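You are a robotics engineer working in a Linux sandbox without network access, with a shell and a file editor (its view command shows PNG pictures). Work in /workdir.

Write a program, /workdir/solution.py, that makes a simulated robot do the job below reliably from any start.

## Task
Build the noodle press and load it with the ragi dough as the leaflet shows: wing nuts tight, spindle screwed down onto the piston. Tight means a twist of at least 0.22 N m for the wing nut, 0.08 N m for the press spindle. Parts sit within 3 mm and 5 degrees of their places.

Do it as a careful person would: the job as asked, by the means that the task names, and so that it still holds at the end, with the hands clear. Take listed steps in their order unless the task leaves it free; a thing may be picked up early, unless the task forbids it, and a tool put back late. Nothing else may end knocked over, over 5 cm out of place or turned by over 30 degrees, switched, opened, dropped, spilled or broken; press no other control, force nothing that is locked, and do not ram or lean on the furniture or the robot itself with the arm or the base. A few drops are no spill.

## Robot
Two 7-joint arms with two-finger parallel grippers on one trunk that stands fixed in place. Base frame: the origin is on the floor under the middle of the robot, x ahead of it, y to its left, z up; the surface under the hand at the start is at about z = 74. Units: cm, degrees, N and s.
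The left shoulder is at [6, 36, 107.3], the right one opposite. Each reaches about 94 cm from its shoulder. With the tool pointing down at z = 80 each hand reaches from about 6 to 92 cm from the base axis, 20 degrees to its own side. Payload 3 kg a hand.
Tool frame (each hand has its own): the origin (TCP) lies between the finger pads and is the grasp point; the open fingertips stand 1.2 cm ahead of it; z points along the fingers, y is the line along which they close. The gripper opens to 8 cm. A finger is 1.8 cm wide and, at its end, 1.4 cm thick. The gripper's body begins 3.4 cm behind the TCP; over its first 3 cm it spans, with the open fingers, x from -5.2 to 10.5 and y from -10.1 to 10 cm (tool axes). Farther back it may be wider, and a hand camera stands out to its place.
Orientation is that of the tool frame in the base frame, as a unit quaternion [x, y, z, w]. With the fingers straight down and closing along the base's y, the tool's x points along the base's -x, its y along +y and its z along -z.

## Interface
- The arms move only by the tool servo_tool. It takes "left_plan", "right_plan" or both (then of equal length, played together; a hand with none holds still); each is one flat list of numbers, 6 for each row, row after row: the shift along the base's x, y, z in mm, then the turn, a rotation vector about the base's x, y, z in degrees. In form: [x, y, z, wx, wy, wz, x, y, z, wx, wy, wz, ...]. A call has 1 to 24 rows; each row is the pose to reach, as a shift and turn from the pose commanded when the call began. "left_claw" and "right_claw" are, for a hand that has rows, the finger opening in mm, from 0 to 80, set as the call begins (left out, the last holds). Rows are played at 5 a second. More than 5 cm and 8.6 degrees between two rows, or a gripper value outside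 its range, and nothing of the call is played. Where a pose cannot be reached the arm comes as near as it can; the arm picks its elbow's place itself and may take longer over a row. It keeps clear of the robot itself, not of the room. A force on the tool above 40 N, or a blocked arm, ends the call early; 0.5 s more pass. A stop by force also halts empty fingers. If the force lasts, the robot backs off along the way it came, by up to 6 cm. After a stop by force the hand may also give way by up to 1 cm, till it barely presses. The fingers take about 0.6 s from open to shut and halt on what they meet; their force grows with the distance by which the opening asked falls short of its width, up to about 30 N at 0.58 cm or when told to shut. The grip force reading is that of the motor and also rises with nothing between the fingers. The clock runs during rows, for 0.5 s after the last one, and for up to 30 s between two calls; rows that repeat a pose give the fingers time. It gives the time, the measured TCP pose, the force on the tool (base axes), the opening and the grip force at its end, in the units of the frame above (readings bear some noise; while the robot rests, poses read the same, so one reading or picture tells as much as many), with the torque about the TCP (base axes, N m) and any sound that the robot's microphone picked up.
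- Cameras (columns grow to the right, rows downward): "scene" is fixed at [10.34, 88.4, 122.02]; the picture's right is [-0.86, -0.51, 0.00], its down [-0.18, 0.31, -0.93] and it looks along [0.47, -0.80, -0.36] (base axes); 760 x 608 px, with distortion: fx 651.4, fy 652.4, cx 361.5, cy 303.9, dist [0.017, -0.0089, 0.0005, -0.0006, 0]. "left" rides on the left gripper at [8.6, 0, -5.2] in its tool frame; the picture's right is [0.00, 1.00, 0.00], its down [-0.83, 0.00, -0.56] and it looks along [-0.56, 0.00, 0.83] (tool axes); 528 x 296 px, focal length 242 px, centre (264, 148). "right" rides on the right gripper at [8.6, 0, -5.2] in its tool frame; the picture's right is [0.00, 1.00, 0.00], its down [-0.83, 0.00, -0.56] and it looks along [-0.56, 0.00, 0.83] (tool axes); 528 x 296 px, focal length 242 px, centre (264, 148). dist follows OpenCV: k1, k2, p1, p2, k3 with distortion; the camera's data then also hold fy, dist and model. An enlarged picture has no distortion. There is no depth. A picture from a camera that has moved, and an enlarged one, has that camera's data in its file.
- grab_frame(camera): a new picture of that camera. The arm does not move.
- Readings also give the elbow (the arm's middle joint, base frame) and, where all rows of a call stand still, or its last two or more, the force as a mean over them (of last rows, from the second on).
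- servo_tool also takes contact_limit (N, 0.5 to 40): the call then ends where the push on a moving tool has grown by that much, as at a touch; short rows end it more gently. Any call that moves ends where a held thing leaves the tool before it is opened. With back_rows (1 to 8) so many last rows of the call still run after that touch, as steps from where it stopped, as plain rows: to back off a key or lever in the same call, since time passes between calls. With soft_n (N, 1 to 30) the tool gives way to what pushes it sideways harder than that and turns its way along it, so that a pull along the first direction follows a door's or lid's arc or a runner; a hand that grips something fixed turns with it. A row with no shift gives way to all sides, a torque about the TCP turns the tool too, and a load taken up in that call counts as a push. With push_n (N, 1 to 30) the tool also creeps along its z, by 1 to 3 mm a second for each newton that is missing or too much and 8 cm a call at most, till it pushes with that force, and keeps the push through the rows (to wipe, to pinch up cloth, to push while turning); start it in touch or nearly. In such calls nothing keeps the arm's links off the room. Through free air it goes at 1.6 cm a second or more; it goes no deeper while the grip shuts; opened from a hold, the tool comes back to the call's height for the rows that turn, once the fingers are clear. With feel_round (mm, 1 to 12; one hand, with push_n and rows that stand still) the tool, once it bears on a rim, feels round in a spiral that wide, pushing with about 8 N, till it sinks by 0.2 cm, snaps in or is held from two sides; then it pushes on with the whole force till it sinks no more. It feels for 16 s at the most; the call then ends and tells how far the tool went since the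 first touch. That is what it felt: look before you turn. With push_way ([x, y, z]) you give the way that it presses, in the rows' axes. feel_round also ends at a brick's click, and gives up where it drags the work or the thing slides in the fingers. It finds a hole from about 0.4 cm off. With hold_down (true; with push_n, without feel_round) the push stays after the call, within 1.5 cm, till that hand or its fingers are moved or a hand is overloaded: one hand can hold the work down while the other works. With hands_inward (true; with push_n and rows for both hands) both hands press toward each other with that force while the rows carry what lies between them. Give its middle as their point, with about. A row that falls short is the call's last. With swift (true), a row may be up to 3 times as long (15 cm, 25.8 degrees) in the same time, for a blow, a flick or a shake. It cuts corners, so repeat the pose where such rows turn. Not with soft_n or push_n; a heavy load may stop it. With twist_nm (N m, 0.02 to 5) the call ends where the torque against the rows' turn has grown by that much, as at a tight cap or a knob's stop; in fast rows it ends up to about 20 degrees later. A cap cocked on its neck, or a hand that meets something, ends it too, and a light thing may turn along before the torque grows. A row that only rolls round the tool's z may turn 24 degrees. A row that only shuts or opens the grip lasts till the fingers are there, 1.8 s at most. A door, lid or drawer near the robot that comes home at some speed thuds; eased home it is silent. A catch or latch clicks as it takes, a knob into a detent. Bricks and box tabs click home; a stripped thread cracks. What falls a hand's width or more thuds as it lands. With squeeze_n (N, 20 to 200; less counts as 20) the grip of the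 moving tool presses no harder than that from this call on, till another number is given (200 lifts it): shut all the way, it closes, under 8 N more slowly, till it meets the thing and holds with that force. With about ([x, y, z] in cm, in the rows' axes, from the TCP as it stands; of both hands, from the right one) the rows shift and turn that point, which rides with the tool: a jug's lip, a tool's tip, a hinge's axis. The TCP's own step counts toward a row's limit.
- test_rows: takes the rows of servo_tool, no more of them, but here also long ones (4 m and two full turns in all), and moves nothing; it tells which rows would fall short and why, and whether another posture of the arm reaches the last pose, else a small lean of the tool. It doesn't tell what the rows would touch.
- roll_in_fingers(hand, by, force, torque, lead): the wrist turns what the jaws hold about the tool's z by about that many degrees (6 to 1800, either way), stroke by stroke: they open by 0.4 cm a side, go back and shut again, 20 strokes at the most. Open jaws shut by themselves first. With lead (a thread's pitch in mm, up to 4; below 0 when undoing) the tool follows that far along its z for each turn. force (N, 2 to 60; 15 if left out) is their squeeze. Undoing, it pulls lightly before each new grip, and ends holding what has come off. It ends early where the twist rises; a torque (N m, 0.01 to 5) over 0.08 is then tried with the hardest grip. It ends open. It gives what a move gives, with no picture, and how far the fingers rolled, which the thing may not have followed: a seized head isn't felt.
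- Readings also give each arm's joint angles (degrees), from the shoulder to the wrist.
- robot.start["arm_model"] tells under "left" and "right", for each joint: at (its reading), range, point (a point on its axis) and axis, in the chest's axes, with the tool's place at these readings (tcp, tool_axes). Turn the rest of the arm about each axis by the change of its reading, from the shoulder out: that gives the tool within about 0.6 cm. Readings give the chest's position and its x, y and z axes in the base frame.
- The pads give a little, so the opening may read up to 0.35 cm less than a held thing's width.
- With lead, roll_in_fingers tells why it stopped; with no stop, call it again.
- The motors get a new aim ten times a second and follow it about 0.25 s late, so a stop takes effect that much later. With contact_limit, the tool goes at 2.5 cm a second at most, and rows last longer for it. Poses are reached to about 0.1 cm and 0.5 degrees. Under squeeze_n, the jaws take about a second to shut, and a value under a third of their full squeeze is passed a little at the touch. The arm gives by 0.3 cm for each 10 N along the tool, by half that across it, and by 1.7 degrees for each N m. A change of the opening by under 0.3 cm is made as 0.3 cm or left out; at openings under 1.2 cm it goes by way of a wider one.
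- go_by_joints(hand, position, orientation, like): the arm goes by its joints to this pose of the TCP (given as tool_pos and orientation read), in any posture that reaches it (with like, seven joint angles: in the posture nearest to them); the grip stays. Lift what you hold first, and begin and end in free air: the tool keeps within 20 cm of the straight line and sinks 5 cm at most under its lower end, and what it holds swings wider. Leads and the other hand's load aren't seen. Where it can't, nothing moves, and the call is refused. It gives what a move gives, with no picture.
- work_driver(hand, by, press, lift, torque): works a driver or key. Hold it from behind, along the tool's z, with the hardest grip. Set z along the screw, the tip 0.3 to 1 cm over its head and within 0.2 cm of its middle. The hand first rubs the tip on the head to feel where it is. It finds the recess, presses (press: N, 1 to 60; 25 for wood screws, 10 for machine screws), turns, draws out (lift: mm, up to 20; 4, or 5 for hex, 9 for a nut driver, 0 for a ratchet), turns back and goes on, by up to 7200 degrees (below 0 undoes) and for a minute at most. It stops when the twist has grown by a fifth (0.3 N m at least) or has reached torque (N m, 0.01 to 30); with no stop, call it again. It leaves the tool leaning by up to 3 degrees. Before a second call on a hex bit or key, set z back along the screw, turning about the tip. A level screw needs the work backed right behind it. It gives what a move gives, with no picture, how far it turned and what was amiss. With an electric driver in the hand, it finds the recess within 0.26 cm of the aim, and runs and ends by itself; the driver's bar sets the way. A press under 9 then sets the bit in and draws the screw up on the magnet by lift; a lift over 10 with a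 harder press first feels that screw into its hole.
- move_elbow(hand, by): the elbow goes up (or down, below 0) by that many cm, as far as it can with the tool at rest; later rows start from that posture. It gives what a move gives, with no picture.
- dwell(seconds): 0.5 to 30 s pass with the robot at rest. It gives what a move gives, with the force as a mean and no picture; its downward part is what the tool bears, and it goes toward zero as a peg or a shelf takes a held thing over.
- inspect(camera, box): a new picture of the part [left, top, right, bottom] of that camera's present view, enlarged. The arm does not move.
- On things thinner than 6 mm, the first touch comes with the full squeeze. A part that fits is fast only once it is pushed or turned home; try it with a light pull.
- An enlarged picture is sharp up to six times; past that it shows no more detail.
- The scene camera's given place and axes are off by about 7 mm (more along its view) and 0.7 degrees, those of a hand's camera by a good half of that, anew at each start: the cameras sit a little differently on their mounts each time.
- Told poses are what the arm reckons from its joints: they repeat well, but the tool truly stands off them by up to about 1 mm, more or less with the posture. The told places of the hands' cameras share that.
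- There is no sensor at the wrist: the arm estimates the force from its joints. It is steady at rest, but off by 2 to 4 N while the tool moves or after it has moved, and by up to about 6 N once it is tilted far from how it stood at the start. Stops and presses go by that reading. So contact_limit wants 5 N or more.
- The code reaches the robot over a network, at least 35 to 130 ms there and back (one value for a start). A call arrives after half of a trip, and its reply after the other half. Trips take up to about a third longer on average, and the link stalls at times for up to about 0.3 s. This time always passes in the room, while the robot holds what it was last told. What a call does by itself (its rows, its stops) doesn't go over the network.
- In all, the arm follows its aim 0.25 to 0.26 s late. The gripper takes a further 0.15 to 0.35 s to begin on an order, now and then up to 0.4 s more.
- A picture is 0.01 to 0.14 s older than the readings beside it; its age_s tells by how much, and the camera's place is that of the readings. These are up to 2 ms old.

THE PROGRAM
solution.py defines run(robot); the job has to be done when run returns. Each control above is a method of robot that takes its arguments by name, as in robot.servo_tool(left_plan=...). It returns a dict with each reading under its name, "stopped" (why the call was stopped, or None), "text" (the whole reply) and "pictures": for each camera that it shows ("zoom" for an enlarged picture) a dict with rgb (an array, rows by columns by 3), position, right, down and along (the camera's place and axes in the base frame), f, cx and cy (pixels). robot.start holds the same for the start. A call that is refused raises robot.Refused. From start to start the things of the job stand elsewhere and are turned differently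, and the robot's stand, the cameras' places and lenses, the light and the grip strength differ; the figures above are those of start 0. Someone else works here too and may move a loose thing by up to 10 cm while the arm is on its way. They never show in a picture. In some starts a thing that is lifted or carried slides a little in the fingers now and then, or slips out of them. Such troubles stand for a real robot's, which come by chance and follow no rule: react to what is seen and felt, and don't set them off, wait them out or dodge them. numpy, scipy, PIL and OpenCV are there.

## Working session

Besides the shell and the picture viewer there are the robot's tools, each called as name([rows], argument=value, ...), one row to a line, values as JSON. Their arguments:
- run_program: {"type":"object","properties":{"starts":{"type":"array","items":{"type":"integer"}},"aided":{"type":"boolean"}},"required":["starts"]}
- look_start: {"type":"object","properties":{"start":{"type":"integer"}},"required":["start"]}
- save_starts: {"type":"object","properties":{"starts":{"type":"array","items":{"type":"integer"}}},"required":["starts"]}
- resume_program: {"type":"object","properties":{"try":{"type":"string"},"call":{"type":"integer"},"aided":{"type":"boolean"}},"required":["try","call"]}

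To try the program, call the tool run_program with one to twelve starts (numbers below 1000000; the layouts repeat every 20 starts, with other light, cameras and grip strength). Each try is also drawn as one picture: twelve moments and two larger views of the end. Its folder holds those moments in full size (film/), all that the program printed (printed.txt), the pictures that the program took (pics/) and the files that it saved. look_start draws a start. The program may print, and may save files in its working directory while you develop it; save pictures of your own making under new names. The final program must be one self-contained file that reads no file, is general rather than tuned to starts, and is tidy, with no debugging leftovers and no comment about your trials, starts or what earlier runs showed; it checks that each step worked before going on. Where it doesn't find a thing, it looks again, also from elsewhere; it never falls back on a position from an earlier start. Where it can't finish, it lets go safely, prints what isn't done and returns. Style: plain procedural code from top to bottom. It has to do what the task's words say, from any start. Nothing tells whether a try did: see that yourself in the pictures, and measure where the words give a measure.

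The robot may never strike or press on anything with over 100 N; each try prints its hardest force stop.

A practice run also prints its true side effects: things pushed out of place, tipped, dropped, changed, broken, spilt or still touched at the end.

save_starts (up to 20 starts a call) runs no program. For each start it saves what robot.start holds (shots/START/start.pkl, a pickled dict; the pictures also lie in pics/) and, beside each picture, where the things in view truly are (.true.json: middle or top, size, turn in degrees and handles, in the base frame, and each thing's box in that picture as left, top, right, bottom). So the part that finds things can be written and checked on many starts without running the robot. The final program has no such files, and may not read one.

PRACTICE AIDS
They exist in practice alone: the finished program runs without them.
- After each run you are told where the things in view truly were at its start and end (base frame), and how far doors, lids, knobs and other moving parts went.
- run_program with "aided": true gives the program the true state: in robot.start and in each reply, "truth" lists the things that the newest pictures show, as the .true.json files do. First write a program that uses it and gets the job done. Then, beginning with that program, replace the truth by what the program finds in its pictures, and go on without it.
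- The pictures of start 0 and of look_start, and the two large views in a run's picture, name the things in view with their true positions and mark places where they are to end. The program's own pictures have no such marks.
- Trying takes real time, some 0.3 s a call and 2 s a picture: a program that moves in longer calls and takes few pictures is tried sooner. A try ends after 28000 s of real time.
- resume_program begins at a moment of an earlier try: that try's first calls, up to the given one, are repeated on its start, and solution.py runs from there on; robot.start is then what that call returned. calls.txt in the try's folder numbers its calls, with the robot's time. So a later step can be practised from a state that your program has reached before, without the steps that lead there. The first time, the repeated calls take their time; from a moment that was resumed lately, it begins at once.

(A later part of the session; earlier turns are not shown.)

```bash
cd /workdir && cat src/g_grip.py src/h_steps.py
```

```text
# ---------------------------------------------------------------- choosing grips

# For parts gripped from above across their axis: the height of the grip and their width there.
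ACROSS = {"leg": (5.0, 2.3), "sleeve": (5.5, 1.8), "barrel": (5.6, 5.46), "die": (1.6, 4.72), "dough": (2.7, 3.84),
          "piston": (3.0, 1.56), "head plate": (2.15, 3.4)}
SYMMETRY = {"cradle": 120, "head plate": 120, "wing nut": 180, "spindle": 180}
PLAY = 1.6


def grips(kind):
    """The tool poses, in a part's own frame, in which it goes into the press, each with the width between the pads."""
    if kind in ACROSS:
        height, width = ACROSS[kind]
        return [(pointing_down((0, 0, height), yaw), width) for yaw in range(0, SYMMETRY.get(kind, 15), 15)]
    if kind == "dish":
        return [(shift(4.78, 0, 2.25) @ turn(y=24) @ pointing_down((0, 0, 0), side), 0.3) for side in (90, -90)]
    if kind == "cradle":
        return [(turn(z=a) @ pointing_down((3.4, 0, 1.3), side), 1.2) for a in (45, 60, 75) for side in (90, -90)]
    if kind == "wing nut":
        return [(pointing_down((0, 0, 1.55), 0), 1.76)]
    return [(pointing_down((0, 0, SPINDLE_BAR + 0.3), 0), 1.96)]


def alike(kind, pose):
    """All the poses in which a part looks as it does in this one."""
    return [pose @ turn(z=a) for a in range(0, 360, SYMMETRY.get(kind, 15))]


def others_than(thing):
    return [other for other in state["things"] if other is not thing]


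def apart_from(thing):
    """The other things, leaving out what this one rests on."""
    return [other for other in others_than(thing) if other["kind"] != HOLDERS.get(thing["kind"])]


def the(kind):
    return next(thing for thing in state["things"] if thing["kind"] == kind)


def first(pair):
    return pair[0]


def merit(hand, pose, opening, cloud):
    """How good a tool pose is: its clearance, less a little for a wrist turned far. Below zero it won't do."""
    if not reachable(hand, pose) or not reachable(hand, raised(pose, TRAVEL), 1):
        return -1.0
    room = clearance(hand, pose, HAND_BODY + fingers(opening), cloud) - 0.15
    ahead = wrap(heading(pose[:3, 1]) - 90 - heading(pose[:3, 3] - SHOULDERS[hand]))
    return room if room < 0 else min(room, 1.5) * (1 - abs(ahead) / 720) * (1 if reachable(hand, pose, 5) else 0.3)


def best_pose(hand, poses, opening, cloud):
    return max(((merit(hand, pose, opening, cloud), pose) for pose in poses), key=first)


def obstacles(thing):
    return cloud_of(apart_from(thing))


def route(thing, seat, cloud):
    """The best way to take a part straight to its seat: hand, tool poses at both ends and width. None if there is none."""
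    kind, options = thing["kind"], []
    for hand in HANDS:
        for grip, width in grips(kind):
            near, start = best_pose(hand, [pose @ grip for pose in alike(kind, thing["pose"])], width + PLAY, cloud)
            ends = [shift(z=0.6) @ raised(pose @ grip, LOWEST.get(kind, 0)) for pose in alike(kind, seat)]
            far, end = best_pose(hand, ends, width + 1, cloud) if near > 0 else (-1, None)
            options.append((min(near, far) * (near + far + 4), hand, start, end, width))
    best = max(options, key=first)
    return best[1:] if best[0] > 0 else None


# For parts that lie on their side: the height on their axis at which they are taken, their width there,
# and how far from upright they may be let go.
SIDEWAYS = {"leg": (4.5, 2.3, 0), "sleeve": (5.2, 1.8, 0), "wing nut": (1.55, 4.14, 26)}


def holds(thing):
    """Ways to take a part and set it down again: a cost, the tool pose, the width, and how far to tip it on the way."""
    kind, pose = thing["kind"], thing["pose"]
    if lean(pose) < 30:
        return [(abs(tilt) / 40, shift(z=abs(tilt) / 90) @ same @ grip @ turn(y=tilt), width, 0)
                for grip, width in grips(kind) for same in alike(kind, pose) for tilt in (0, -14, 14, -26, 26)]
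    height, width, spare = SIDEWAYS[kind]
    ways = []
    for same in [pose] if spare else [pose, pose @ shift(z=2 * SHAPES[kind]["middle"][2]) @ turn(x=180)]:
        for side, tilts in ((1, (-23, -13, 0)), (-1, (46, 37, 0))):
            for tilt in tilts:
                start = pointing_down(apply(same, [0, 0, height]), heading(-side * same[:3, 2]), tilt)
                start = raised(start @ shift(z=-0.3), 0.15 + 1.2 * np.cos(np.radians(tilt)) + 0.95 * np.sin(np.radians(abs(tilt))))
                ways += [(short / 100, start, width, side * (90 - short)) for short in (0, 10, 18, 26) if short <= spare]
                ways.append((2, start, width, 0))
    if kind == "wing nut":
        ways += [(2.5 + abs(wrap(yaw - 90, 180)) / 50, raised(pointing_down(apply(pose, [0, 0, 0.9]), heading(pose[:3, 2]) + yaw), 1.4), 2.0 + abs(wrap(yaw - 90, 180)) / 15, 0)
                 for yaw in (90, -90, 75, 105, -75, -105, 60, 120, -60, -120)]
    return ways


def free_spots(thing, cloud):
    """Places among the things on the table, the roomiest first, where both hands reach if they can."""
    low, high = state["room"]
    spots = np.array([(x, y) for x in np.arange(low[0], high[0], 1.5) for y in np.arange(low[1], high[1], 1.5)])
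    room = cKDTree(cloud[:, :2]).query(spots)[0] - SHAPES[thing["kind"]]["radius"]
    far = np.max([np.linalg.norm(spots - SHOULDERS[hand][:2], axis=1) for hand in HANDS], axis=0)
    chosen = []
    for i in np.argsort(0.25 * np.maximum(far, 70) - np.minimum(room, 9)):
        if room[i] > 1.5 and all(np.linalg.norm(spots[i] - spot) > 5 for spot in chosen):
            chosen.append(spots[i])
    return chosen[:25]


def rested(kind, pose, spot):
    """The pose, shifted to touch the table with its middle over a spot."""
    corners = apply(pose, np.vstack([solid["corners"] for solid in SHAPES[kind]["solids"]]))
    return shift(*(spot - apply(pose, SHAPES[kind]["middle"])[:2]), state["table"] - corners[:, 2].min()) @ pose


def relay(thing, seat):
    """A way to set a part down, upright if it can be, where it is easier to take: hand, tool poses and width."""
    kind, cloud = thing["kind"], obstacles(thing)
    around = cloud_of(others_than(thing))
    spots = free_spots(thing, around)
    ways = sorted(((cost + (hand != state["working"]) / 100, hand, start, width, tip) for cost, start, width, tip in holds(thing)
                   for hand in HANDS if reachable(hand, start)), key=first)
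    merits = [merit(hand, start, width + PLAY, cloud) for _, hand, start, width, _ in ways[:120]]
    ranked = sorted(((way[0] - min(good, 0.5), *way[1:]) for good, way in zip(merits, ways) if good > 0), key=first)
    for cost, hand, start, width, tip in ranked[:16]:
        held = inverse(start) @ thing["pose"]
        for spot in spots:
            parts = [rested(kind, turn(z=yaw) @ start @ turn(y=tip) @ held, spot) for yaw in range(0, 360, 20)]
            if not tip and lean(thing["pose"]) > 30:
                parts = [part for part in parts if abs(wrap(heading(part[:3, 2]) - 180)) < 30]
            good, end = best_pose(hand, [part @ inverse(held) for part in parts], width + PLAY, around)
            if good > 0.1 and (lean(end @ held) > 30 or route({**thing, "pose": aligned(end @ held, UP)}, seat, around)):
                trace('relay',kind,hand,'cost %.2f tip %d spot'%(cost,tip),spot,'good %.2f'%good) #D
                return hand, start, end, width
    return None


# ---------------------------------------------------------------- finding parts again

def close_up(hand, kind, pose):
    return photograph(hand, apply(pose, SHAPES[kind]["middle"]), 2 * SHAPES[kind]["radius"] + 2)


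def views_of(point, away, angles):
    """Pictures of a point from these (yaw, slant) angles, each by a hand that gets there, the working one first."""
    for yaw, slant in angles:
        for hand in sorted(HANDS, key=lambda hand: hand != state["working"]):
            pose = viewpoint(point, away, heading(point - SHOULDERS[hand]) + yaw, slant)
            if reachable(hand, pose) and clearance(hand, pose, HAND_BODY + fingers(8), cloud_of(state["things"])) > 1.5:
                travel(hand, pose, opening=8)
                yield photograph(hand, point, 0.85 * away)
                break


def look_for(thing, near):
    """Finds a part that isn't where it was: round a point first, then all over the table. Says whether it did."""
    kind, point = thing["kind"], np.r_[near[:2], state["table"]]
    low, high = state["room"] + np.array([[-8], [10]])
    whole = low[0], high[0], low[1], high[1]
    limits = max(low[0], point[0] - 16), min(high[0], point[0] + 16), max(low[1], point[1] - 18), min(high[1], point[1] + 18)
    for attempt in range(3):
        pictures = survey(8.0 * attempt - 12) if attempt else list(views_of(point, 38, ((0, 12), (35, 30), (-35, 30))))
        for share, pose in find(pictures, kind, apart_from(thing), whole if attempt else limits):
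            trace('look_for',attempt,kind,desc(pose),'%.2f'%share) #D
            if share > 0.45 and sum(not differs(pose, other, 0.6, 180) for other in thing["missed"]) < 2:
                thing["pose"] = pose
                return True
    return False


def sight(hand, thing, reach):
    """Fits a loose part anew from where the hand is. Says whether it was there."""
    kind, known = thing["kind"], thing["pose"]
    picture = close_up(hand, kind, known)
    starts = [known, slid([picture], SHAPES[kind], known, reach)]
    pose, share = max((refined([picture], kind, start, others_than(thing), 0.25) for start in starts), key=share_of)
    trace('sight',kind,desc(inverse(known)@pose),'%.2f'%share); overlay(picture,[(SHAPES[kind],pose)],'sight '+kind) #D
    if share < 0.6 or not has_colour(picture, kind, pose):
        thing["missed"].append(known)
        return False
    if kind not in SYMMETRY:
        pose = shift(*pose[:3, 3] - known[:3, 3]) @ aligned(known, pose[:3, 2] if lean(known) > 30 else UP)
    middle = apply(pose, SHAPES[kind]["middle"])
    ray = middle - camera(picture)[:3, 3]
    thing["pose"] = shift(*ray * (apply(known, SHAPES[kind]["middle"]) - middle)[2] / ray[2]) @ pose
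    return True


# ---------------------------------------------------------------- carrying parts

def in_hand(hand, thing, held):
    """The pose of the held part in the tool frame, as the camera sees it now. None if it is gone."""
    kind, frame = thing["kind"], tool(hand)
    if gap(hand) < 0.15:
        return None
    picture = close_up(hand, kind, frame @ held)
    form, freedom = SHAPES[kind], np.array([0.02, 0.1, 0.2, 2, 2, 2])
    if kind == "dough":
        form, freedom = PINCHED_DOUGH, freedom * [1, 0.3, 1, 0.1, 0.1, 0.1]
        held = shift(*held[:3, 3]) @ aligned(turn(x=180), held[:3, 2])
    pose, share = fit([picture], form, frame @ held, freedom, 0.4, frame, standing())
    if share < 0.8:
        downhill = unit(-frame[2, :3] * [1, 0, 1])
        for slide in (0.2, 0.4, 0.6, 0.9, 1.3):
            start = frame @ shift(*downhill * slide) @ held
            other = fit([picture], form, start, freedom * [2, 1, 1, 2, 2, 2], 0.4, frame, standing())
            if other[1] > share + 0.05:
                pose, share = other
    trace('held',kind,desc(inverse(frame)@pose@inverse(held)),'%.2f'%share,'gap',gap(hand),true_error(kind,pose,frame)); overlay(picture,[(form,pose)],'held '+kind) #D
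    if kind == "dough" and share < 0.5 and not has_colour(picture, kind, pose):
        return None
    return inverse(frame) @ pose


def let_go(hand, opening, rise):
    set_fingers(hand, opening)
    state["held"] = None
    move(hand, shift(z=rise) @ aim(hand), step=2)


def pick(hand, thing, start, width):
    """Takes a part with the tool at this pose and lifts it. Gives its pose in the tool frame, or None."""
    kind, grip = thing["kind"], inverse(thing["pose"]) @ start
    travel(hand, shift(z=7) @ start, opening=width + PLAY)
    if not sight(hand, thing, 0.9):
        return None
    move(hand, shift(z=2.5) @ thing["pose"] @ grip, step=2)
    if not sight(hand, thing, 0.3):
        return None
    for limit in (8, 12):
        if not move(hand, thing["pose"] @ grip, step=0.5, contact_limit=limit):
            break
    if differs(tool(hand), thing["pose"] @ grip, 0.3, 3):
        return None
    held = inverse(tool(hand)) @ thing["pose"]
    for opening in width + np.array([0.6, 0.26, -0.08, -0.42]) if kind == "dough" else [0]:
        set_fingers(hand, opening)
    show(hand,'gripped') #D
    state["held"] = thing
    held = in_hand(hand, thing, held)
    if held is not None:
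        move(hand, shift(z=3) @ aim(hand), step=1.5)
        held = in_hand(hand, thing, held)
    if held is None:
        let_go(hand, width + PLAY, 4)
    return held


def carry(hand, thing, held, target):
    """Takes the held part to where the tool is at the target. Gives its pose in the tool frame there, or None."""
    travel(hand, target, load=apply(held, CLOUDS[thing["kind"]]))
    held = in_hand(hand, thing, held)
    if held is None:
        thing["pose"] = shift(*tool(hand)[:2, 3] - thing["pose"][:2, 3]) @ thing["pose"]
        let_go(hand, gap(hand), 4)
    return held


def lined_up(kind, seat, held, end):
    """The tool pose, turned much as the end pose is, that has the held part at its seat."""
    if kind in SYMMETRY:
        poses = alike(kind, seat)
    else:
        poses = [shift(*seat[:3, 3] - (end @ held)[:3, 3]) @ aligned(end @ held, seat[:3, 2])]
    return min((pose @ inverse(held) for pose in poses), key=lambda pose: np.linalg.norm(rotation_vector(inverse(end) @ pose)))


def set_down(hand, thing, held, end, width):
    """Sets the held part on the table, much as the end pose has it. Says whether it did."""
    kind, planned = thing["kind"], end @ held
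    held = carry(hand, thing, held, shift(z=3) @ end)
    if held is None:
        return False
    goal = lined_up(kind, planned, held, end)
    move(hand, shift(z=0.6) @ goal, step=1.5)
    if kind == "dough":
        move(hand, goal, step=0.3)
    for limit in () if kind == "dough" else (6, 9):
        move(hand, shift(z=-0.7) @ goal, step=0.15, contact_limit=limit)
        if tool(hand)[2, 3] < goal[2, 3] + 0.15:
            break
    show(hand,'put %.2f'%(tool(hand)[2,3]-goal[2,3])) #D
    pose = tool(hand) @ held
    if lean(pose) < 40:
        pose = aligned(pose, UP)
        pose = pose if pose[2, 2] > 0 else pose @ shift(z=2 * SHAPES[kind]["middle"][2]) @ turn(x=180)
    thing["pose"] = rested(kind, pose, apply(pose, SHAPES[kind]["middle"])[:2])
    let_go(hand, width + PLAY, 4)
    return True


# ---------------------------------------------------------------- putting parts into the press

def standing():
    """The shapes and poses of the press as far as it is built, as they hide what is behind them."""
    return [(BARREL_WALL if thing["kind"] == "barrel" else SHAPES[thing["kind"]], thing["pose"])
            for thing in state["things"] if "place" in thing]


def sight_press(hand, point, load):
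    """Fits the base anew from where the hand is, most closely round a point. Gives its pose."""
    known = the("base")["pose"]
    pictures = [photograph(hand), photograph(hand, point, 8)]
    pose, share = fit(pictures, SHAPES["base"], known, [0.15, 0.15, 0.04, 0.03, 0.03, 0.5], 0.25,
                      blockers=[load, *standing()[1:]])
    trace('press',desc(inverse(known)@pose),'%.2f'%share) #D
    overlay(pictures[1],[(SHAPES['base'],pose),load],'press',standing()[1:]) #D
    level = shift(*pose[:2, 3], known[2, 3]) @ turn(z=heading(pose[:3, 0]))
    for thing in state["things"]:
        if "place" in thing:
            thing["pose"] = level @ thing["place"]
    return pose


def line_up(hand, thing, place, held, end):
    """Brings the held part just over its place. Gives its pose in the tool frame and the tool pose that seats it."""
    kind, base = thing["kind"], the("base")["pose"]
    rise = ENTRY[kind] - place[2, 3]
    held = carry(hand, thing, held, shift(z=rise + 1.5) @ lined_up(kind, base @ place, held, end))
    if held is None:
        return None, None
    base = sight_press(hand, apply(base @ place, [0, 0, rise]), (SHAPES[kind], tool(hand) @ held))
    goal = lined_up(kind, base @ place, held, end)
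    move(hand, shift(z=rise + 0.4) @ goal)
    trace('err',(tool(hand)-goal)[:3,3]-[0,0,rise],rotation_vector(tool(hand)@inverse(goal))) #D
    return held, goal


def lower(hand, target, step, limits):
    """Lowers the tool to a pose, trying again more firmly after a stop. Says whether it came within 0.3 cm."""
    for limit in limits:
        if not move(hand, target, step=step, contact_limit=limit):
            break
    return tool(hand)[2, 3] < target[2, 3] + 0.3


def wiggle(hand, goal):
    """Bears lightly on what stopped the held part and feels round the goal's axis for the way down."""
    level = tool(hand)[2, 3]
    centre = shift(z=level - 0.25 - goal[2, 3]) @ goal
    for radius in (0.06, 0.12, 0.2):
        play(hand, [shift(*point) @ centre for point in circle(radius)[::2]] + [centre])
        show(hand,'wiggle %.2f %.2f'%(radius,tool(hand)[2,3]-level)) #D
        if tool(hand)[2, 3] < level - 0.17:
            break


def insert(hand, thing, place, held, end, width):
    """Lowers the held part into its place and lets it go. Says whether it did."""
    kind = thing["kind"]
    for _ in range(3):
        held, goal = line_up(hand, thing, place, held, end)
        if held is None:
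            return False
        entry = goal[2, 3] + ENTRY[kind] - place[2, 3]
        bottom = raised(shift(z=0.05) @ goal, LOWEST.get(kind, 0))
        inside = raised(bottom, entry - 1.6 - state["table"])
        for _ in range(3):
            if lower(hand, inside, 0.2, (8, 11)) and lower(hand, bottom, 0.6, (10, 14)):
                show(hand,'down %.2f'%(tool(hand)[2,3]-bottom[2,3])) #D
                let_go(hand, width + 1, state["table"] + ROD_TOP + 5 - tool(hand)[2, 3])
                return True
            show(hand,'stuck %.2f'%(tool(hand)[2,3]-entry)) #D
            wiggle(hand, goal)
    return False


# ---------------------------------------------------------------- screwing parts in

# For threaded parts: the pitch, the twist to reach in N m, and how wide and how high the fingers
# go to get past the handle.
THREADS = {"wing nut": (0.125, 0.45, 5.4, 0.0), "spindle": (0.4, 0.3, 3.8, 2.2)}


def twist(hand):
    return state["reading"][hand + "_wrist_torque"][2]


def roll(hand, angle, sink, step, **options):
    """Turns the tool clockwise about its own axis while it sinks. Gives why it was stopped, or None."""
    start, count = aim(hand), int(np.ceil(abs(angle) / step))
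    poses = [shift(z=-sink * t) @ start @ turn(z=angle * t) for t in np.arange(1, count + 1) / count]
    return play(hand, poses, **options)


def start_thread(hand, thing, place, held):
    """Turns the held part onto its thread until it holds against a light pull. Says whether it did."""
    kind, grip = thing["kind"], grips(thing["kind"])[0][0]
    place = place @ turn(z=120 - wrist_turn(hand, the("base")["pose"] @ place @ grip))
    for _ in range(4):
        held, goal = line_up(hand, thing, place, held, the("base")["pose"] @ place @ grip)
        if held is None:
            return False
        entry = shift(z=ENTRY[kind] - place[2, 3]) @ goal
        lower(hand, shift(z=-0.4) @ entry, 0.1, (6, 8))
        show(hand,'touch %.2f'%(tool(hand)[2,3]-entry[2,3])) #D
        move(hand, shift(z=tool(hand)[2, 3] - 0.06 - goal[2, 3]) @ goal)
        for _ in range(2):
            roll(hand, 120, THREADS[kind][0] / 3, 8, twist_nm=0.6)
            show(hand,'turned %.2f'%(tool(hand)[2,3]-entry[2,3])) #D
        turned, level = aim(hand), tool(hand)[2, 3]
        move(hand, shift(z=level + 0.4 - turned[2, 3]) @ turned, step=0.1)
        show(hand,'pull %.2f'%(tool(hand)[2,3]-level)) #D
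        if tool(hand)[2, 3] < level + 0.27 and force(hand)[2] < -3:
            move(hand, turned)
            return True
    return False


def grip_anew(hand, kind, axis):
    """Lets go, turns back by half a turn and grips again. Gives the twist that the open hand reads."""
    opening, lift = THREADS[kind][2:]
    set_fingers(hand, opening)
    play(hand, [pointing_down((*axis, aim(hand)[2, 3] + lift), heading(aim(hand)[:3, 1]) - 90)])
    roll(hand, -180, 0, 22.5)
    play(hand, [shift(z=-lift) @ aim(hand)] * 2)
    idle = twist(hand)
    set_fingers(hand, 0)
    return idle


def tighten(hand, wanted):
    """Turns on in small steps until the twist reads this much twice over. Says whether it did."""
    while wrist_turn(hand, aim(hand)) > -120:
        roll(hand, 4, 0, 4)
        first_reading = twist(hand)
        command("dwell", seconds=0.5)
        trace('tighten',first_reading,twist(hand),'wanted %.2f yaw %.0f'%(wanted,wrist_turn(hand,aim(hand)))) #D
        if min(first_reading, twist(hand)) > wanted:
            return True
    return False


def screw_in(hand, thing, place, held):
    """Screws the held part down until it is tight and lets it go. Says whether it did."""
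    kind = thing["kind"]
    pitch, wanted, opening, _ = THREADS[kind]
    if not start_thread(hand, thing, place, held):
        return False
    lowest = (the("base")["pose"] @ place @ grips(kind)[0][0])[2, 3] - 0.1
    axis, idle, tight = tool(hand)[:2, 3], 0.0, False
    for _ in range(int(3 * (ENTRY[kind] - place[2, 3]) / pitch) + 4):
        if wrist_turn(hand, aim(hand)) < -60:
            idle = grip_anew(hand, kind, axis)
        before, angle, left = tool(hand)[:2, 3], wrist_turn(hand, aim(hand)) + 90, aim(hand)[2, 3] - lowest
        stopped = roll(hand, angle, min(pitch * angle / 360, left), 15 if left > 2 * pitch else 9, twist_nm=wanted + 0.1)
        show(hand,'stroke left %.2f/%.2f j7 %.0f'%(aim(hand)[2,3]-lowest,tool(hand)[2,3]-lowest,state['reading'][hand+'_joint angles'][6])) #D
        axis = (before + tool(hand)[:2, 3]) / 2
        tight = bool(stopped) and tighten(hand, idle + wanted)
        if tight:
            break
    let_go(hand, opening, 5)
    return tight


# ---------------------------------------------------------------- the job

def seated(hand, thing, place):
    """Whether the part is seen to sit in its place."""
    kind, seat = thing["kind"], the("base")["pose"] @ place
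    middle = apply(seat, SHAPES[kind]["middle"])
    around = [(POSTS, the("base")["pose"]), *(item for item in standing()[1:] if item[0] is BARREL_WALL or kind not in FILLING)]
    for picture in chain([close_up(hand, kind, seat)], views_of(middle, 26, ((0, 3), (50, 25), (-50, 25)))):
        if kind in THREADS:
            seat = max((best_shift([picture], SHAPES[kind], seat @ turn(z=yaw), np.zeros((1, 3)), 0.15)
                        for yaw in range(0, 180, 3)), key=share_of)[0]
        pose, share = fit([picture], SHAPES[kind], seat, [0.15, 0.15, 0.1, 1, 1, 1], 0.35, blockers=around)
        trace('seated',kind,desc(inverse(seat)@pose),'%.2f'%share); overlay(picture,[(SHAPES[kind],pose)],'seated '+kind,around) #D
        if share > 0.6 and not differs(pose, seat, 0.45, 4):
            return True
    return False


def next_move(kind, seat):
    """The loose part of this kind to take next, the way to take it, and whether that way ends at the seat."""
    loose = [thing for thing in state["things"] if thing["kind"] == kind and "place" not in thing]
    loose.sort(key=lambda thing: -distance(thing["pose"], seat))
    for thing in loose:
        way = route(thing, seat, obstacles(thing)) if lean(thing["pose"]) < 30 else None
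        if way:
            return thing, way, True
    for thing in loose:
        way = relay(thing, seat)
        if way:
            return thing, way, False
    return None, None, False


def install(kind, place):
    """Gets one part of this kind into its place in the press. Says whether it did."""
    for _ in range(10):
        thing, way, direct = next_move(kind, the("base")["pose"] @ place)
        if thing is None:
            return False
        hand, start, end, width = way
        if not confirmed(hand, start, end):
            continue
        held = pick(hand, thing, start, width)
        if held is not None and not direct and set_down(hand, thing, held, end, width):
            continue
        if held is not None and direct:
            done = screw_in(hand, thing, place, held) if kind in THREADS else insert(hand, thing, place, held, end, width)
            if done and seated(hand, thing, place):
                thing.update(pose=the("base")["pose"] @ place, place=place)
                return True
        if state["held"] or not look_for(thing, thing["pose"][:3, 3]):
            return False
    return False
```

```bash
cd /workdir && cat dev/dbg.py; echo ------; cat dev/x4.py; echo -----; cat build.sh; cat dev/lib.py; cat dev/sub.py; cat dev/mo.py
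```

```text
import pickle,time,sys,os
np.set_printoptions(precision=2,suppress=True,linewidth=200)
_log=[]
def trace(*a):
    with open('trace.txt','a') as f: print('[%d %.0f]'%(state.get('calls',0),state['reading']['clock']),*a,file=f)
def desc(p): return '%6.2f %6.2f %6.2f rv %s'%(*p[:3,3],np.round(rotation_vector(p),2))
_command=command
def command(name,**k):
    r=_command(name,**k); state['calls']=state.get('calls',0)+1
    if r.get('stopped'): trace('STOP',r['stopped'][:100])
    e=extra(r)
    if name not in('inspect','grab_frame') and e and 'every row is' not in e: trace('   >',name,e[:200])
    return r
def extra(r):
    return ' | '.join(l for l in r['text'].split('\n') if l and not l.startswith(('stopped in','left_','right_','left j','right j','chest','clock','truth')))
def show(h,tag=''):
    r=state['reading']; p=tool(h)
    trace(tag,'p',p[:3,3],'rv',rotation_vector(p@np.diag([-1.,1,-1,1])),'F',r[h+'_ft_force'],'Tz',r[h+'_wrist_torque'][2],'gap',r[h+'_finger_gap'],r[h+'_finger_force'])
def save(name):
    pickle.dump({k:v for k,v in state.items() if k not in('robot','lens')},open(name+'.pkl','wb')); trace('saved',name,'at call',state['calls'])
def restore(robot,path):
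    state.update(pickle.load(open(path,'rb'))); state['robot']=robot
    state['lens']={h:dict(rgb=np.zeros((296,528,3)),f=241.9,cx=264,cy=148) for h in HANDS}
    if os.path.exists(os.path.dirname(path)+'/pics/000_left.json'):
        import json
        for h in HANDS: state['lens'][h]['f']=json.load(open(os.path.dirname(path)+f'/pics/000_{h}.json'))['f']
def overlay(pic,items,name,blockers=()):
    im=cv2.resize(pic['rgb'][:,:,::-1],None,fx=2,fy=2,interpolation=cv2.INTER_CUBIC).copy()
    for form,pose in items:
        P,_,_,_,good=edge_equations(pic,form,pose,0.05,[b for b in [*items,*blockers] if b[1] is not pose])
        for u,g in zip(project(pic,P)[0],good):
            cv2.circle(im,(int((u[0]*2-.5)*16),int((u[1]*2-.5)*16)),14,(0,255,0) if g else (0,0,255),-1,cv2.LINE_AA,4)
    cv2.imwrite('o%04d_%s.jpg'%(state['calls'],name.replace(' ','_')),im)
NAMES={'press base':'base','steel noodle dish':'dish','barrel cradle':'cradle','head plate':'head plate','press barrel':'barrel','noodle die':'die','ragi dough':'dough','brass piston':'piston','black press leg':'leg','steel press sleeve':'sleeve','wing nut':'wing nut','press spindle':'spindle'}
_command2=command
def command(name,**k):
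    r=_command2(name,**k)
    if r.get('truth'): state['truth']=r['truth']
    return r
def true_error(kind,pose,frame):
    if 'truth' not in state: return ''
    mid=apply(pose,SHAPES[kind]['middle'])
    ts=[t for t in state['truth'] if NAMES.get(t.get('name'))==kind]
    if not ts: return 'no truth'
    t=min(ts,key=lambda t:np.linalg.norm(t['centre']-mid))
    return 'TRUE err %s in tool %s tilt %s/%.1f'%((t['centre']-mid)@frame[:3,:3],apply(inverse(frame),t['centre']),t.get('tilt'),lean(pose))

_look_for=look_for
def look_for(thing,near):
    r=_look_for(thing,near)
    trace('LOOKED',thing['kind'],r,'near',near,'est',apply(thing['pose'],SHAPES[thing['kind']]['middle']),'%.0f'%lean(thing['pose']),[(t['centre'],t.get('tilt')) for t in state.get('truth',[]) if NAMES.get(t.get('name'))==thing['kind']])
    return r
------
def run(robot):
    set_up(robot)
    get_to_know(); save('known')
    for i,(kind,place) in enumerate(STEPS):
        trace('=====',i,kind)
        if not install(kind,place): trace('FAILED'); print('FAILED',i,kind); return
        save('s%02d'%i)
    park(state['working']); print('done')
-----
#!/bin/bash
cd /workdir; cat src/*.py dev/dbg.py $1 > solution.py; python -c "compile(open('solution.py').read(),'s','exec')"
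import sys,glob,pickle,json,time
import numpy as np
np.set_printoptions(precision=3,suppress=True,linewidth=200)
for _f in sorted(glob.glob('/workdir/src/*.py')): exec(compile(open(_f).read(),_f,'exec'))
state['mount']={h:np.eye(4) for h in HANDS}; state['table']=74.0; state['things']=[]
def overlay(pic,form,pose,blockers=(),scale=1,im=None,col=None):
    if im is None: im=cv2.resize(pic['rgb'][:,:,::-1],None,fx=scale,fy=scale,interpolation=cv2.INTER_CUBIC).copy()
    P,_,_,_,good=edge_equations(pic,form,pose,0.05,blockers)
    for u,g in zip(project(pic,P)[0],good):
        cv2.circle(im,(int((u[0]*scale-.5)*16),int((u[1]*scale-.5)*16)),10,col or ((0,255,0) if g else (0,0,255)),-1,cv2.LINE_AA,4)
    return im
def mosaic(ims,cols,out='/tmp/m1.png',size=None):
    if size is None: size=(max(i.shape[1] for i in ims),max(i.shape[0] for i in ims))
    t=[]
    for i in ims:
        s=min(size[0]/i.shape[1],size[1]/i.shape[0])
        j=cv2.resize(i,None,fx=s,fy=s,interpolation=cv2.INTER_AREA if s<1 else cv2.INTER_CUBIC) if s!=1 else i
        c=np.zeros((size[1],size[0],3),np.uint8); c[:min(j.shape[0],size[1]),:min(j.shape[1],size[0])]=j[:size[1],:size[0]]; t.append(c)
    while len(t)%cols: t.append(np.zeros_like(t[0]))
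    cv2.imwrite(out,np.vstack([np.hstack(t[i:i+cols]) for i in range(0,len(t),cols)]))
def desc(p): return '%6.2f %6.2f %6.2f rv %s'%(*p[:3,3],np.round(rotation_vector(p),2))
NAMES={'press base':'base','steel noodle dish':'dish','barrel cradle':'cradle','head plate':'head plate','press barrel':'barrel','noodle die':'die','ragi dough':'dough','brass piston':'piston','black press leg':'leg','steel press sleeve':'sleeve','wing nut':'wing nut'}
import cv2
def loadpic(path,hand):
    d=json.load(open(path+'.json')); d['rgb']=cv2.imread(path+'.png')[:,:,::-1].copy(); return prepared(d,hand)
def trace(*a): print(*a)
def sub(f,a,b,n=1):
    f='/workdir/src/'+f
    s=open(f).read(); assert s.count(a)>=1,(f,a); open(f,'w').write(s.replace(a,b) if n==0 else s.replace(a,b,n))
def cut(f,a,b,new):
    f='/workdir/src/'+f
    s=open(f).read(); i=s.index(a); j=s.index(b,i+1) if b else len(s); open(f,'w').write(s[:i]+new+s[j:])
import sys,cv2,glob
import numpy as np
import os
fs=[f for f in sys.argv[2:] if os.path.exists(f)]; cols=int(sys.argv[1]); w=min(1560//cols,1056); h=w*296//528
t=[]
for f in fs:
    i=cv2.imread(f); s=min(w/i.shape[1],h/i.shape[0]); j=cv2.resize(i,None,fx=s,fy=s,interpolation=cv2.INTER_AREA if s<1 else cv2.INTER_CUBIC)
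    c=np.zeros((h,w,3),np.uint8); c[:min(h,j.shape[0]),:min(w,j.shape[1])]=j[:h,:w]; cv2.putText(c,f.split('/')[-1][:-4],(3,14),0,.5,(0,255,255),1); t.append(c)
while len(t)%cols: t.append(np.zeros_like(t[0]))
cv2.imwrite('/tmp/m1.png',np.vstack([np.hstack(t[i:i+cols]) for i in range(0,len(t),cols)]))
```

```bash
cd /workdir && ./build.sh dev/x4.py
```

```text
(no output)
```

run_program(starts=[4,7], aided=true)

```text
start 4: the program ran to its end; ended at 840 s after 700 calls; force stops 0; side effects: press dough broken; picture: runs/028_start4/film.png
truly, at the start (base frame, cm): press base middle [48.0, 25.0, 82.0], turned -90.0 degrees; steel noodle dish middle [31.1, 40.6, 75.2], turned 25.0 degrees; barrel cradle middle [54.7, 43.6, 75.8], turned -84.0 degrees; head plate middle [58.4, 61.8, 75.0], turned -173.0 degrees; press barrel middle [58.3, -0.7, 77.0], turned -36.0 degrees; noodle die middle [29.7, -4.9, 74.6], turned -76.0 degrees; ragi dough middle [31.7, 6.5, 75.9], turned -91.0 degrees; brass piston middle [32.2, 24.2, 75.6], turned 50.0 degrees; black press leg middle [51.3, -17.0, 76.7], turned -45.0 degrees; steel press sleeve middle [48.3, 3.3, 77.1], turned -16.0 degrees; black press leg middle [43.2, -2.1, 76.7], turned 57.0 degrees; steel press sleeve middle [40.5, 8.4, 77.1], turned -57.0 degrees; black press leg middle [55.9, -12.5, 76.7], turned -178.0 degrees; steel press sleeve middle [37.3, -16.4, 77.1], turned 48.0 degrees; wing nut middle [52.1, 10.9, 74.9], turned -21.0 degrees; wing nut middle [49.1, -4.7, 74.9], turned -67.0 degrees
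truly, at the end (base frame, cm): press base middle [48.0, 25.0, 82.0], turned -90.0 degrees; steel noodle dish middle [48.0, 24.9, 77.0], turned -10.0 degrees; barrel cradle middle [47.1, 26.5, 81.7], turned 30.0 degrees; head plate middle [58.4, 61.8, 75.0], turned -173.0 degrees; press barrel middle [48.0, 25.0, 83.9], turned -4.0 degrees; ragi dough middle [33.3, 7.9, 75.9], turned -94.0 degrees; brass piston middle [32.2, 24.2, 75.6], turned 50.0 degrees; black press leg middle [44.6, 19.1, 78.5], turned 14.0 degrees; steel press sleeve middle [48.3, 3.3, 77.1], turned -16.0 degrees; black press leg middle [44.6, 30.9, 78.5], turned 107.0 degrees; steel press sleeve middle [40.5, 8.4, 77.1], turned -57.0 degrees; black press leg middle [54.8, 25.1, 78.5], turned -149.0 degrees; steel press sleeve middle [37.3, -16.4, 77.1], turned 48.0 degrees; wing nut middle [52.1, 10.9, 74.9], turned -21.0 degrees; wing nut middle [49.1, -4.7, 74.9], turned -67.0 degrees; wing nut middle [36.7, -3.6, 74.9], turned 59.0 degrees
FAILED 7 dough

start 7: the program ran to its end; ended at 1318 s after 949 calls; force stops 0; side effects: none; picture: runs/028_start7/film.png
truly, at the start (base frame, cm): press base middle [65.6, 15.7, 82.0], turned -91.0 degrees; steel noodle dish middle [47.3, 29.6, 75.2], turned 160.0 degrees; barrel cradle middle [72.5, 33.6, 75.8], turned -89.0 degrees; head plate middle [80.0, 53.3, 75.0], turned -100.0 degrees; press barrel middle [72.1, -12.6, 77.0], turned -139.0 degrees; noodle die middle [52.1, -22.8, 74.6], turned 100.0 degrees; ragi dough middle [49.8, -2.7, 75.9], turned -77.0 degrees; brass piston middle [69.8, -0.5, 75.6], turned -20.0 degrees; black press leg middle [43.2, 6.9, 76.7], turned -44.0 degrees; steel press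 sleeve middle [79.3, 13.8, 77.1], turned 37.0 degrees; black press leg middle [61.8, -24.6, 76.7], turned -165.0 degrees; steel press sleeve middle [78.9, -21.9, 77.1], turned -62.0 degrees; black press leg middle [61.6, -3.4, 76.7], turned 56.0 degrees; steel press sleeve middle [79.7, 3.2, 77.1], turned -42.0 degrees; wing nut middle [51.7, 18.8, 74.9], turned 47.0 degrees; wing nut middle [58.8, -10.2, 74.9], turned 175.0 degrees
truly, at the end (base frame, cm): press base middle [65.6, 15.7, 82.0], turned -91.0 degrees; steel noodle dish middle [65.5, 15.6, 77.0], turned 160.0 degrees; barrel cradle middle [67.3, 15.7, 81.7], turned -91.0 degrees; head plate middle [67.3, 15.7, 89.3], turned -91.0 degrees; press barrel middle [65.6, 15.7, 83.9], turned -67.0 degrees; brass piston middle [65.5, 15.7, 86.1], turned -2.0 degrees; black press leg middle [72.4, 15.6, 78.5], turned -23.0 degrees; steel press sleeve middle [72.3, 15.6, 85.2], turned 63.0 degrees; black press leg middle [62.1, 9.8, 78.5], turned -134.0 degrees; steel press sleeve middle [62.2, 21.6, 85.2], turned 0.0 degrees; black press leg middle [62.3, 21.7, 78.5], turned 70.0 degrees; steel press sleeve middle [62.2, 9.9, 85.2], turned -56.0 degrees; wing nut middle [62.3, 21.6, 90.2], turned 1.0 degrees; wing nut middle [58.8, -10.2, 74.9], turned 175.0 degrees; wing nut middle [72.4, 15.6, 90.2], turned -2.0 degrees; press spindle middle [59.8, 49.6, 79.0], turned -84.0 degrees
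FAILED 15 wing nut
```

```bash
cd /workdir; sed -n '/===== 6/,$p' runs/028_start4/trace.txt | cut -c1-230 | head -70; echo; echo =========; sed -n '/===== 15/,$p' runs/028_start7/trace.txt | cut -c1-230 | head -50; grep -n "STOP\|LOOKED" runs/028_start7/trace.txt | cut -c1-200 | head -30
```

```text
[258 362] ===== 6 die
[263 367] sight die   0.04   0.08  -0.04 rv [ 0.01 -0.    0.41] 0.93
[265 368] sight die   0.01   0.02  -0.02 rv [0.   0.01 1.73] 0.91
[267 372] gripped p [29.64 -5.   75.6 ] rv [ 0.12  0.12 59.08] F [-0.1, -2.0, 1.2] Tz -0.03 gap 4.55 37.2
[268 372] held die  -0.01  -0.00  -0.02 rv [-0.03  0.12 -0.14] 0.93 gap 4.55 TRUE err [0.   0.05 0.05] in tool [-0.12 -0.    1.  ] tilt 0/0.1
[270 373] held die   0.01   0.04   0.07 rv [-0.06 -0.34  0.03] 0.93 gap 4.55 TRUE err [ 0.01  0.07 -0.04] in tool [-0.11  0.06  0.98] tilt 0/0.2
[273 380] held die   0.01  -0.03  -0.04 rv [0.06 0.05 0.08] 0.83 gap 4.55 TRUE err [ 0.01  0.02 -0.03] in tool [-0.09 -0.01  0.95] tilt 0/0.3
[275 380] press  -0.02  -0.02  -0.05 rv [ 0.    0.01 -0.05] 0.88
[276 381] err [-0.04 -0.05  0.32] [-0.26  0.21  0.01]
[278 384] down -0.04 p [47.87 24.82 88.2 ] rv [-0.12  0.6  60.1 ] F [-1.5, -1.1, 1.2] Tz -0.1 gap 4.55 37.2
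[281 387] seated die   0.01  -0.04  -0.06 rv [ 0.14 -0.09  0.01] 0.99
[281 387] saved s06 at call 281
[281 387] ===== 7 dough
[286 398] elbow [-12.13, 13.29, 122.21] [ 12.07  28.96 138.65]
[289 400] sight dough   0.14  -0.01   0.10 rv [-0.02  0.04  6.14] 0.98
[291 402] sight dough  -0.06   0.02   0.08 rv [-0.01  0.04 -3.91] 0.99
[296 409] STOP stopped in row 2 (left hand): the held thing left the tool; the commanded pose is now the measured o
[296 409] gripped p [31.7   6.31 77.05] rv [  0.12  -0.23 -41.69] F [1.6, -0.7, 2.1] Tz 0.14 gap 2.78 12.8
[297 409] held dough  -0.07   0.01   0.07 rv [-0.08 -0.13 -0.02] 0.48 gap 2.78 TRUE err [ 0.18 -0.03 -0.07] in tool [ 0.14 -0.    1.15] tilt 0/0.2
[300 414] elbow [-6.98, 21.11, 133.3] [  6.3   35.65 140.  ]
[301 415]    > move_elbow left hand out of reach, approached as far as the arm can: row 1
[304 418] elbow [-22.2, 20.22, 111.71] [ -0.65  47.14 137.32]
[305 419]    > move_elbow left hand out of reach, approached as far as the arm can: row 1
[308 423] elbow [-17.18, 16.7, 119.89] [ -4.07  44.17 137.32]
[309 424]    > move_elbow left hand out of reach, approached as far as the arm can: row 1
[311 425] look_for 0 dough  31.58   6.28  74.12 rv [-0.01 -0.03 -9.94] 0.72
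[311 425] LOOKED dough True near [31.69  6.34 74.34] est [31.58  6.28 75.67] 0 [([31.6, 6.4, 75.9], 0)]
[314 428] elbow [-13.58, 14.1, 121.59] [  9.59  31.83 139.53]
[317 431] sight dough   0.79  -0.39  -0.80 rv [ 0.01  0.01 -0.54] 0.95
[319 433] sight dough   0.37  -0.24  -0.34 rv [-0.    0.    0.16] 0.96
[324 440] gripped p [31.94  6.01 76.84] rv [  0.     0.12 -39.99] F [1.5, -0.9, 1.9] Tz 0.01 gap 3.39 0.7
[325 440] held dough   0.27  -0.05  -0.07 rv [ 0.27  0.75 -0.03] 0.86 gap 3.39 TRUE err [ 0.23  0.1  -0.16] in tool [0.51 0.08 0.94] tilt 0/0.8
[327 441] held dough   0.00   0.04   0.38 rv [-0.26  0.02  0.05] 0.26 gap 3.39 TRUE err [0.24 0.19 2.4 ] in tool [0.52 0.21 3.87] tilt 0/0.8
[330 446] elbow [-6.41, 21.2, 133.61] [  6.57  35.34 139.99]
[331 447]    > move_elbow left hand out of reach, approached as far as the arm can: row 1
[334 450] elbow [-22.11, 20.2, 112.5] [ -0.42  46.7  137.52]
[335 451]    > move_elbow left hand out of reach, approached as far as the arm can: row 1
[338 456] elbow [-17.02, 17.01, 120.5] [ -3.67  43.89 137.52]
[339 457]    > move_elbow left hand out of reach, approached as far as the arm can: row 1
[341 458] look_for 0 dough  31.64   6.75  74.44 rv [-0.01 -0.01 -0.69] 0.62
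[341 458] LOOKED dough True near [31.96  6.03 74.12] est [31.64  6.75 75.99] 0 [([31.7, 6.6, 75.9], 0)]
[344 461] elbow [-13.11, 14.4, 122.6] [  9.45  32.06 139.58]
[347 464] sight dough   0.04   0.02   0.17 rv [-0.02  0.03 -3.05] 0.57
[348 466] elbow [-7.6, 20.31, 132.52] [  6.08  35.91 140.  ]
[349 467]    > move_elbow left hand out of reach, approached as far as the arm can: row 1
[352 470] elbow [-22.3, 20.2, 111.3] [ -0.91  47.47 137.13]
[353 471]    > move_elbow left hand out of reach, approached as far as the arm can: row 1
[356 475] elbow [-17.29, 16.7, 119.6] [ -4.46  44.35 137.13]
[357 476]    > move_elbow left hand out of reach, approached as far as the arm can: row 1
[359 477] look_for 0 dough  31.65   6.73  74.42 rv [-0.02 -0.01 -0.56] 0.62
[359 477] LOOKED dough True near [31.64  6.75 74.44] est [31.65  6.73 75.97] 0 [([31.7, 6.6, 75.9], 0)]
[362 480] elbow [-13.58, 14.2, 121.59] [  9.46  32.05 139.57]
[365 483] sight dough   0.08  -0.02  -0.01 rv [-0.02  0.03  4.78] 0.61
[367 485] sight dough   0.29  -0.48  -0.40 rv [-0.02  0.03 -1.54] 0.64
[372 492] gripped p [31.75  6.51 77.13] rv [  0.    -0.12 -45.54] F [0.9, 0.0, 2.0] Tz 0.11 gap 3.39 0.5
[373 492] held dough   0.03  -0.04   0.08 rv [ 0.06  0.06 -0.01] 0.98 gap 3.39 TRUE err [ 0.05  0.07 -0.01] in tool [0.1  0.03 1.23] tilt 0/0.1
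[375 493] held dough   0.00   0.04   0.63 rv [-0.34  0.04  0.03] 0.42 gap 3.39 TRUE err [0.09 0.11 2.38] in tool [0.14 0.12 4.24] tilt 0/0.3
[378 498] elbow [-7.4, 20.6, 132.8] [  6.23  35.73 140.  ]
[379 499]    > move_elbow left hand out of reach, approached as far as the arm can: row 1
[382 502] elbow [-22.29, 20.2, 111.6] [ -0.76  47.23 137.26]
[383 503]    > move_elbow left hand out of reach, approached as far as the arm can: row 1
[386 507] elbow [-17.19, 16.79, 119.79] [ -4.21  44.21 137.26]
[387 509]    > move_elbow left hand out of reach, approached as far as the arm can: row 1
[389 510] look_for 0 dough  31.66   6.69  74.30 rv [-0.03 -0.02  1.36] 0.67
[389 510] LOOKED dough True near [31.74  6.52 74.42] est [31.66  6.69 75.85] 0 [([31.7, 6.7, 75.9], 0)]
[392 513] elbow [-13.59, 14.13, 121.62] [  9.48  32.02 139.57]
[395 516] sight dough   0.55  -0.66  -0.86 rv [ 0.01  0.01 -6.06] 0.86
[397 517] sight dough   0.39  -0.41  -0.50 rv [ 0.01 -0.01 12.7 ] 0.93
[402 524] gripped p [31.88  6.41 77.01] rv [ -0.12  -0.12 -43.58] F [1.0, -0.1, 0.7] Tz -0.06 gap 3.42 0.4
[403 524] held dough   0.22  -0.03  -0.04 rv [ 0.14  0.53 -0.  ] 0.97 gap 3.42 TRUE err [ 0.11  0.15 -0.01] in tool [0.33 0.09 1.11] tilt 0/0.6

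=========
[835 1193] ===== 15 wing nut
[835 1193] relay wing nut left cost 1.62 tip 0 spot [ 45.19 -21.06] good 1.28
[840 1200] sight wing nut   0.49   0.01   0.73 rv [-0.01  1.44 -0.38] 0.03
[849 1211] look_for 0 wing nut  37.98  14.56  73.99 rv [ 0.    0.   76.22] 0.14
[849 1211] look_for 0 wing nut  50.05   2.52  73.99 rv [ -0.     0.01 173.89] 0.12
[899 1260] look_for 1 wing nut  58.57 -11.24  74.88 rv [  7.43 125.58 124.65] 0.80
[899 1260] look_for 1 wing nut  53.48  -5.64  74.86 rv [  35.14 -110.24 -112.19] 0.32
[899 1260] look_for 1 wing nut  87.19  -2.14  74.86 rv [ 33.33 110.39 112.83] 0.28
[899 1260] look_for 1 wing nut  50.67   1.59  74.94 rv [ 89.23 -20.01 -31.44] 0.25
[899 1260] look_for 1 wing nut  60.19  -9.79  74.04 rv [-0.01 -0.    3.37] 0.25
[899 1260] look_for 1 wing nut  56.40  -8.15  74.85 rv [82.69 37.12 25.46] 0.20
[899 1260] look_for 1 wing nut  81.80  40.51  74.86 rv [82.37 41.11 36.98] 0.18
[899 1260] look_for 1 wing nut  66.06  50.00  74.85 rv [ 80.14 -49.37 -50.98] 0.16
[899 1260] look_for 1 wing nut  47.09   1.62  74.82 rv [89.79  5.06  4.96] 0.13
[899 1260] look_for 1 wing nut  64.20  45.13  73.99 rv [ -0.     0.   100.14] 0.09
[899 1260] look_for 1 wing nut  63.66  48.99  74.00 rv [-0.    0.   85.94] 0.06
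[899 1260] look_for 1 wing nut  64.39  31.28  74.00 rv [-0.   -0.   68.35] 0.05
[899 1260] look_for 1 wing nut  72.46   3.41  74.85 rv [  14.73 -115.96 -114.59] 0.04
[899 1260] look_for 1 wing nut  63.92   2.86  73.99 rv [-0.    0.   74.63] 0.02
[899 1260] look_for 1 wing nut  48.13   5.00  74.00 rv [-0.   -0.   65.83] 0.00
[949 1318] look_for 2 wing nut  58.55 -11.26  74.90 rv [  6.59 124.37 124.16] 0.73
[949 1318] look_for 2 wing nut  81.82  40.32  74.87 rv [80.85 40.61 23.33] 0.32
[949 1318] look_for 2 wing nut  57.27  -8.01  74.92 rv [86.33 35.3  44.37] 0.31
[949 1318] look_for 2 wing nut  86.97  -1.87  74.88 rv [ 36.8  105.92 106.42] 0.27
[949 1318] look_for 2 wing nut  52.35  -6.53  74.85 rv [ 62.47 -83.67 -89.68] 0.23
[949 1318] look_for 2 wing nut  59.98  -9.96  74.10 rv [0.01 0.   2.82] 0.21
[949 1318] look_for 2 wing nut  87.09   7.64  74.01 rv [ -0.     0.01 -15.5 ] 0.20
[949 1318] look_for 2 wing nut  65.03   6.21  74.00 rv [  0.    -0.01 160.62] 0.20
[949 1318] look_for 2 wing nut  53.11  -5.30  74.85 rv [  16.45 -119.14 -119.23] 0.20
[949 1318] look_for 2 wing nut  50.93   1.74  74.82 rv [ 84.4  -37.77 -38.54] 0.20
[949 1318] look_for 2 wing nut  81.80  36.29  74.02 rv [ 0.    0.   69.67] 0.17
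[949 1318] look_for 2 wing nut  63.59  45.99  74.03 rv [ -0.    -0.   102.37] 0.14
[949 1318] look_for 2 wing nut  63.27  54.86  74.85 rv [ 44.92 -97.84 -97.7 ] 0.09
[949 1318] look_for 2 wing nut  48.71  12.91  74.00 rv [ 0.   0.  68.9] 0.00
[949 1318] look_for 2 wing nut  64.31  39.15  74.00 rv [ 0.   0.  68.9] 0.00
[949 1318] look_for 2 wing nut  48.71  40.85  74.00 rv [ 0.   0.  68.9] 0.00
[949 1318] LOOKED wing nut False near [50.82 19.58 74.88] est [51.64 18.85 74.87] 90 [([62.3, 21.6, 90.2], 0), ([58.8, -10.2, 74.9], 90)]
[949 1318] FAILED
92:[229 326] STOP stopped in row 8 (right hand): the force on the tool changed by as much as was asked; the commanded 
120:[292 400] STOP stopped in row 3 (left hand): the held thing left the tool; the commanded pose is now the measured o
162:[370 489] STOP stopped in row 7 (right hand): the force on the tool changed by as much as was asked; the commanded 
172:[393 522] STOP stopped in row 10 (left hand): the force on the tool changed by as much as was asked; the commanded 
186:[418 556] STOP stopped in row 9 (left hand): the force on the tool changed by as much as was asked; the commanded p
208:[466 621] STOP stopped in row 11 (left hand): the force on the tool changed by as much as was asked; the commanded 
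217:[489 653] LOOKED wing nut True near [ 58.69 -11.23  74.95] est [ 58.7  -10.13  74.84] 90 [([51.7, 18.8, 74.9], 90), ([58.8, -10.2, 74.9], 90)]
232:[557 731] LOOKED wing nut True near [ 58.71 -11.31  74.85] est [51.64 18.85 74.87] 90 [([51.7, 18.8, 74.9], 90), ([58.8, -10.2, 74.9], 90)]
242:[577 770] STOP stopped in row 6 (right hand): the force on the tool changed by as much as was asked; the commanded 
252:[601 802] STOP stopped in row 9 (left hand): the force on the tool changed by as much as was asked; the commanded p
268:[679 940] STOP stopped in row 9 (left hand): the torque grew by the amount asked; the commanded pose is now the mea
281:[702 971] STOP stopped in row 8 (left hand): the force on the tool changed by as much as was asked; the commanded p
294:[725 1008] STOP stopped in row 5 (right hand): the force on the tool changed by as much as was asked; the commanded 
295:[726 1010] STOP stopped in row 4 (right hand): the force on the tool changed by as much as was asked; the commanded 
307:[750 1045] STOP stopped in row 7 (left hand): the force on the tool changed by as much as was asked; the commanded p
323:[828 1186] STOP stopped in row 8 (left hand): the torque grew by the amount asked; the commanded pose is now the mea
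365:[949 1318] LOOKED wing nut False near [50.82 19.58 74.88] est [51.64 18.85 74.87] 90 [([62.3, 21.6, 90.2], 0), ([58.8, -10.2, 74.9], 90)]
```

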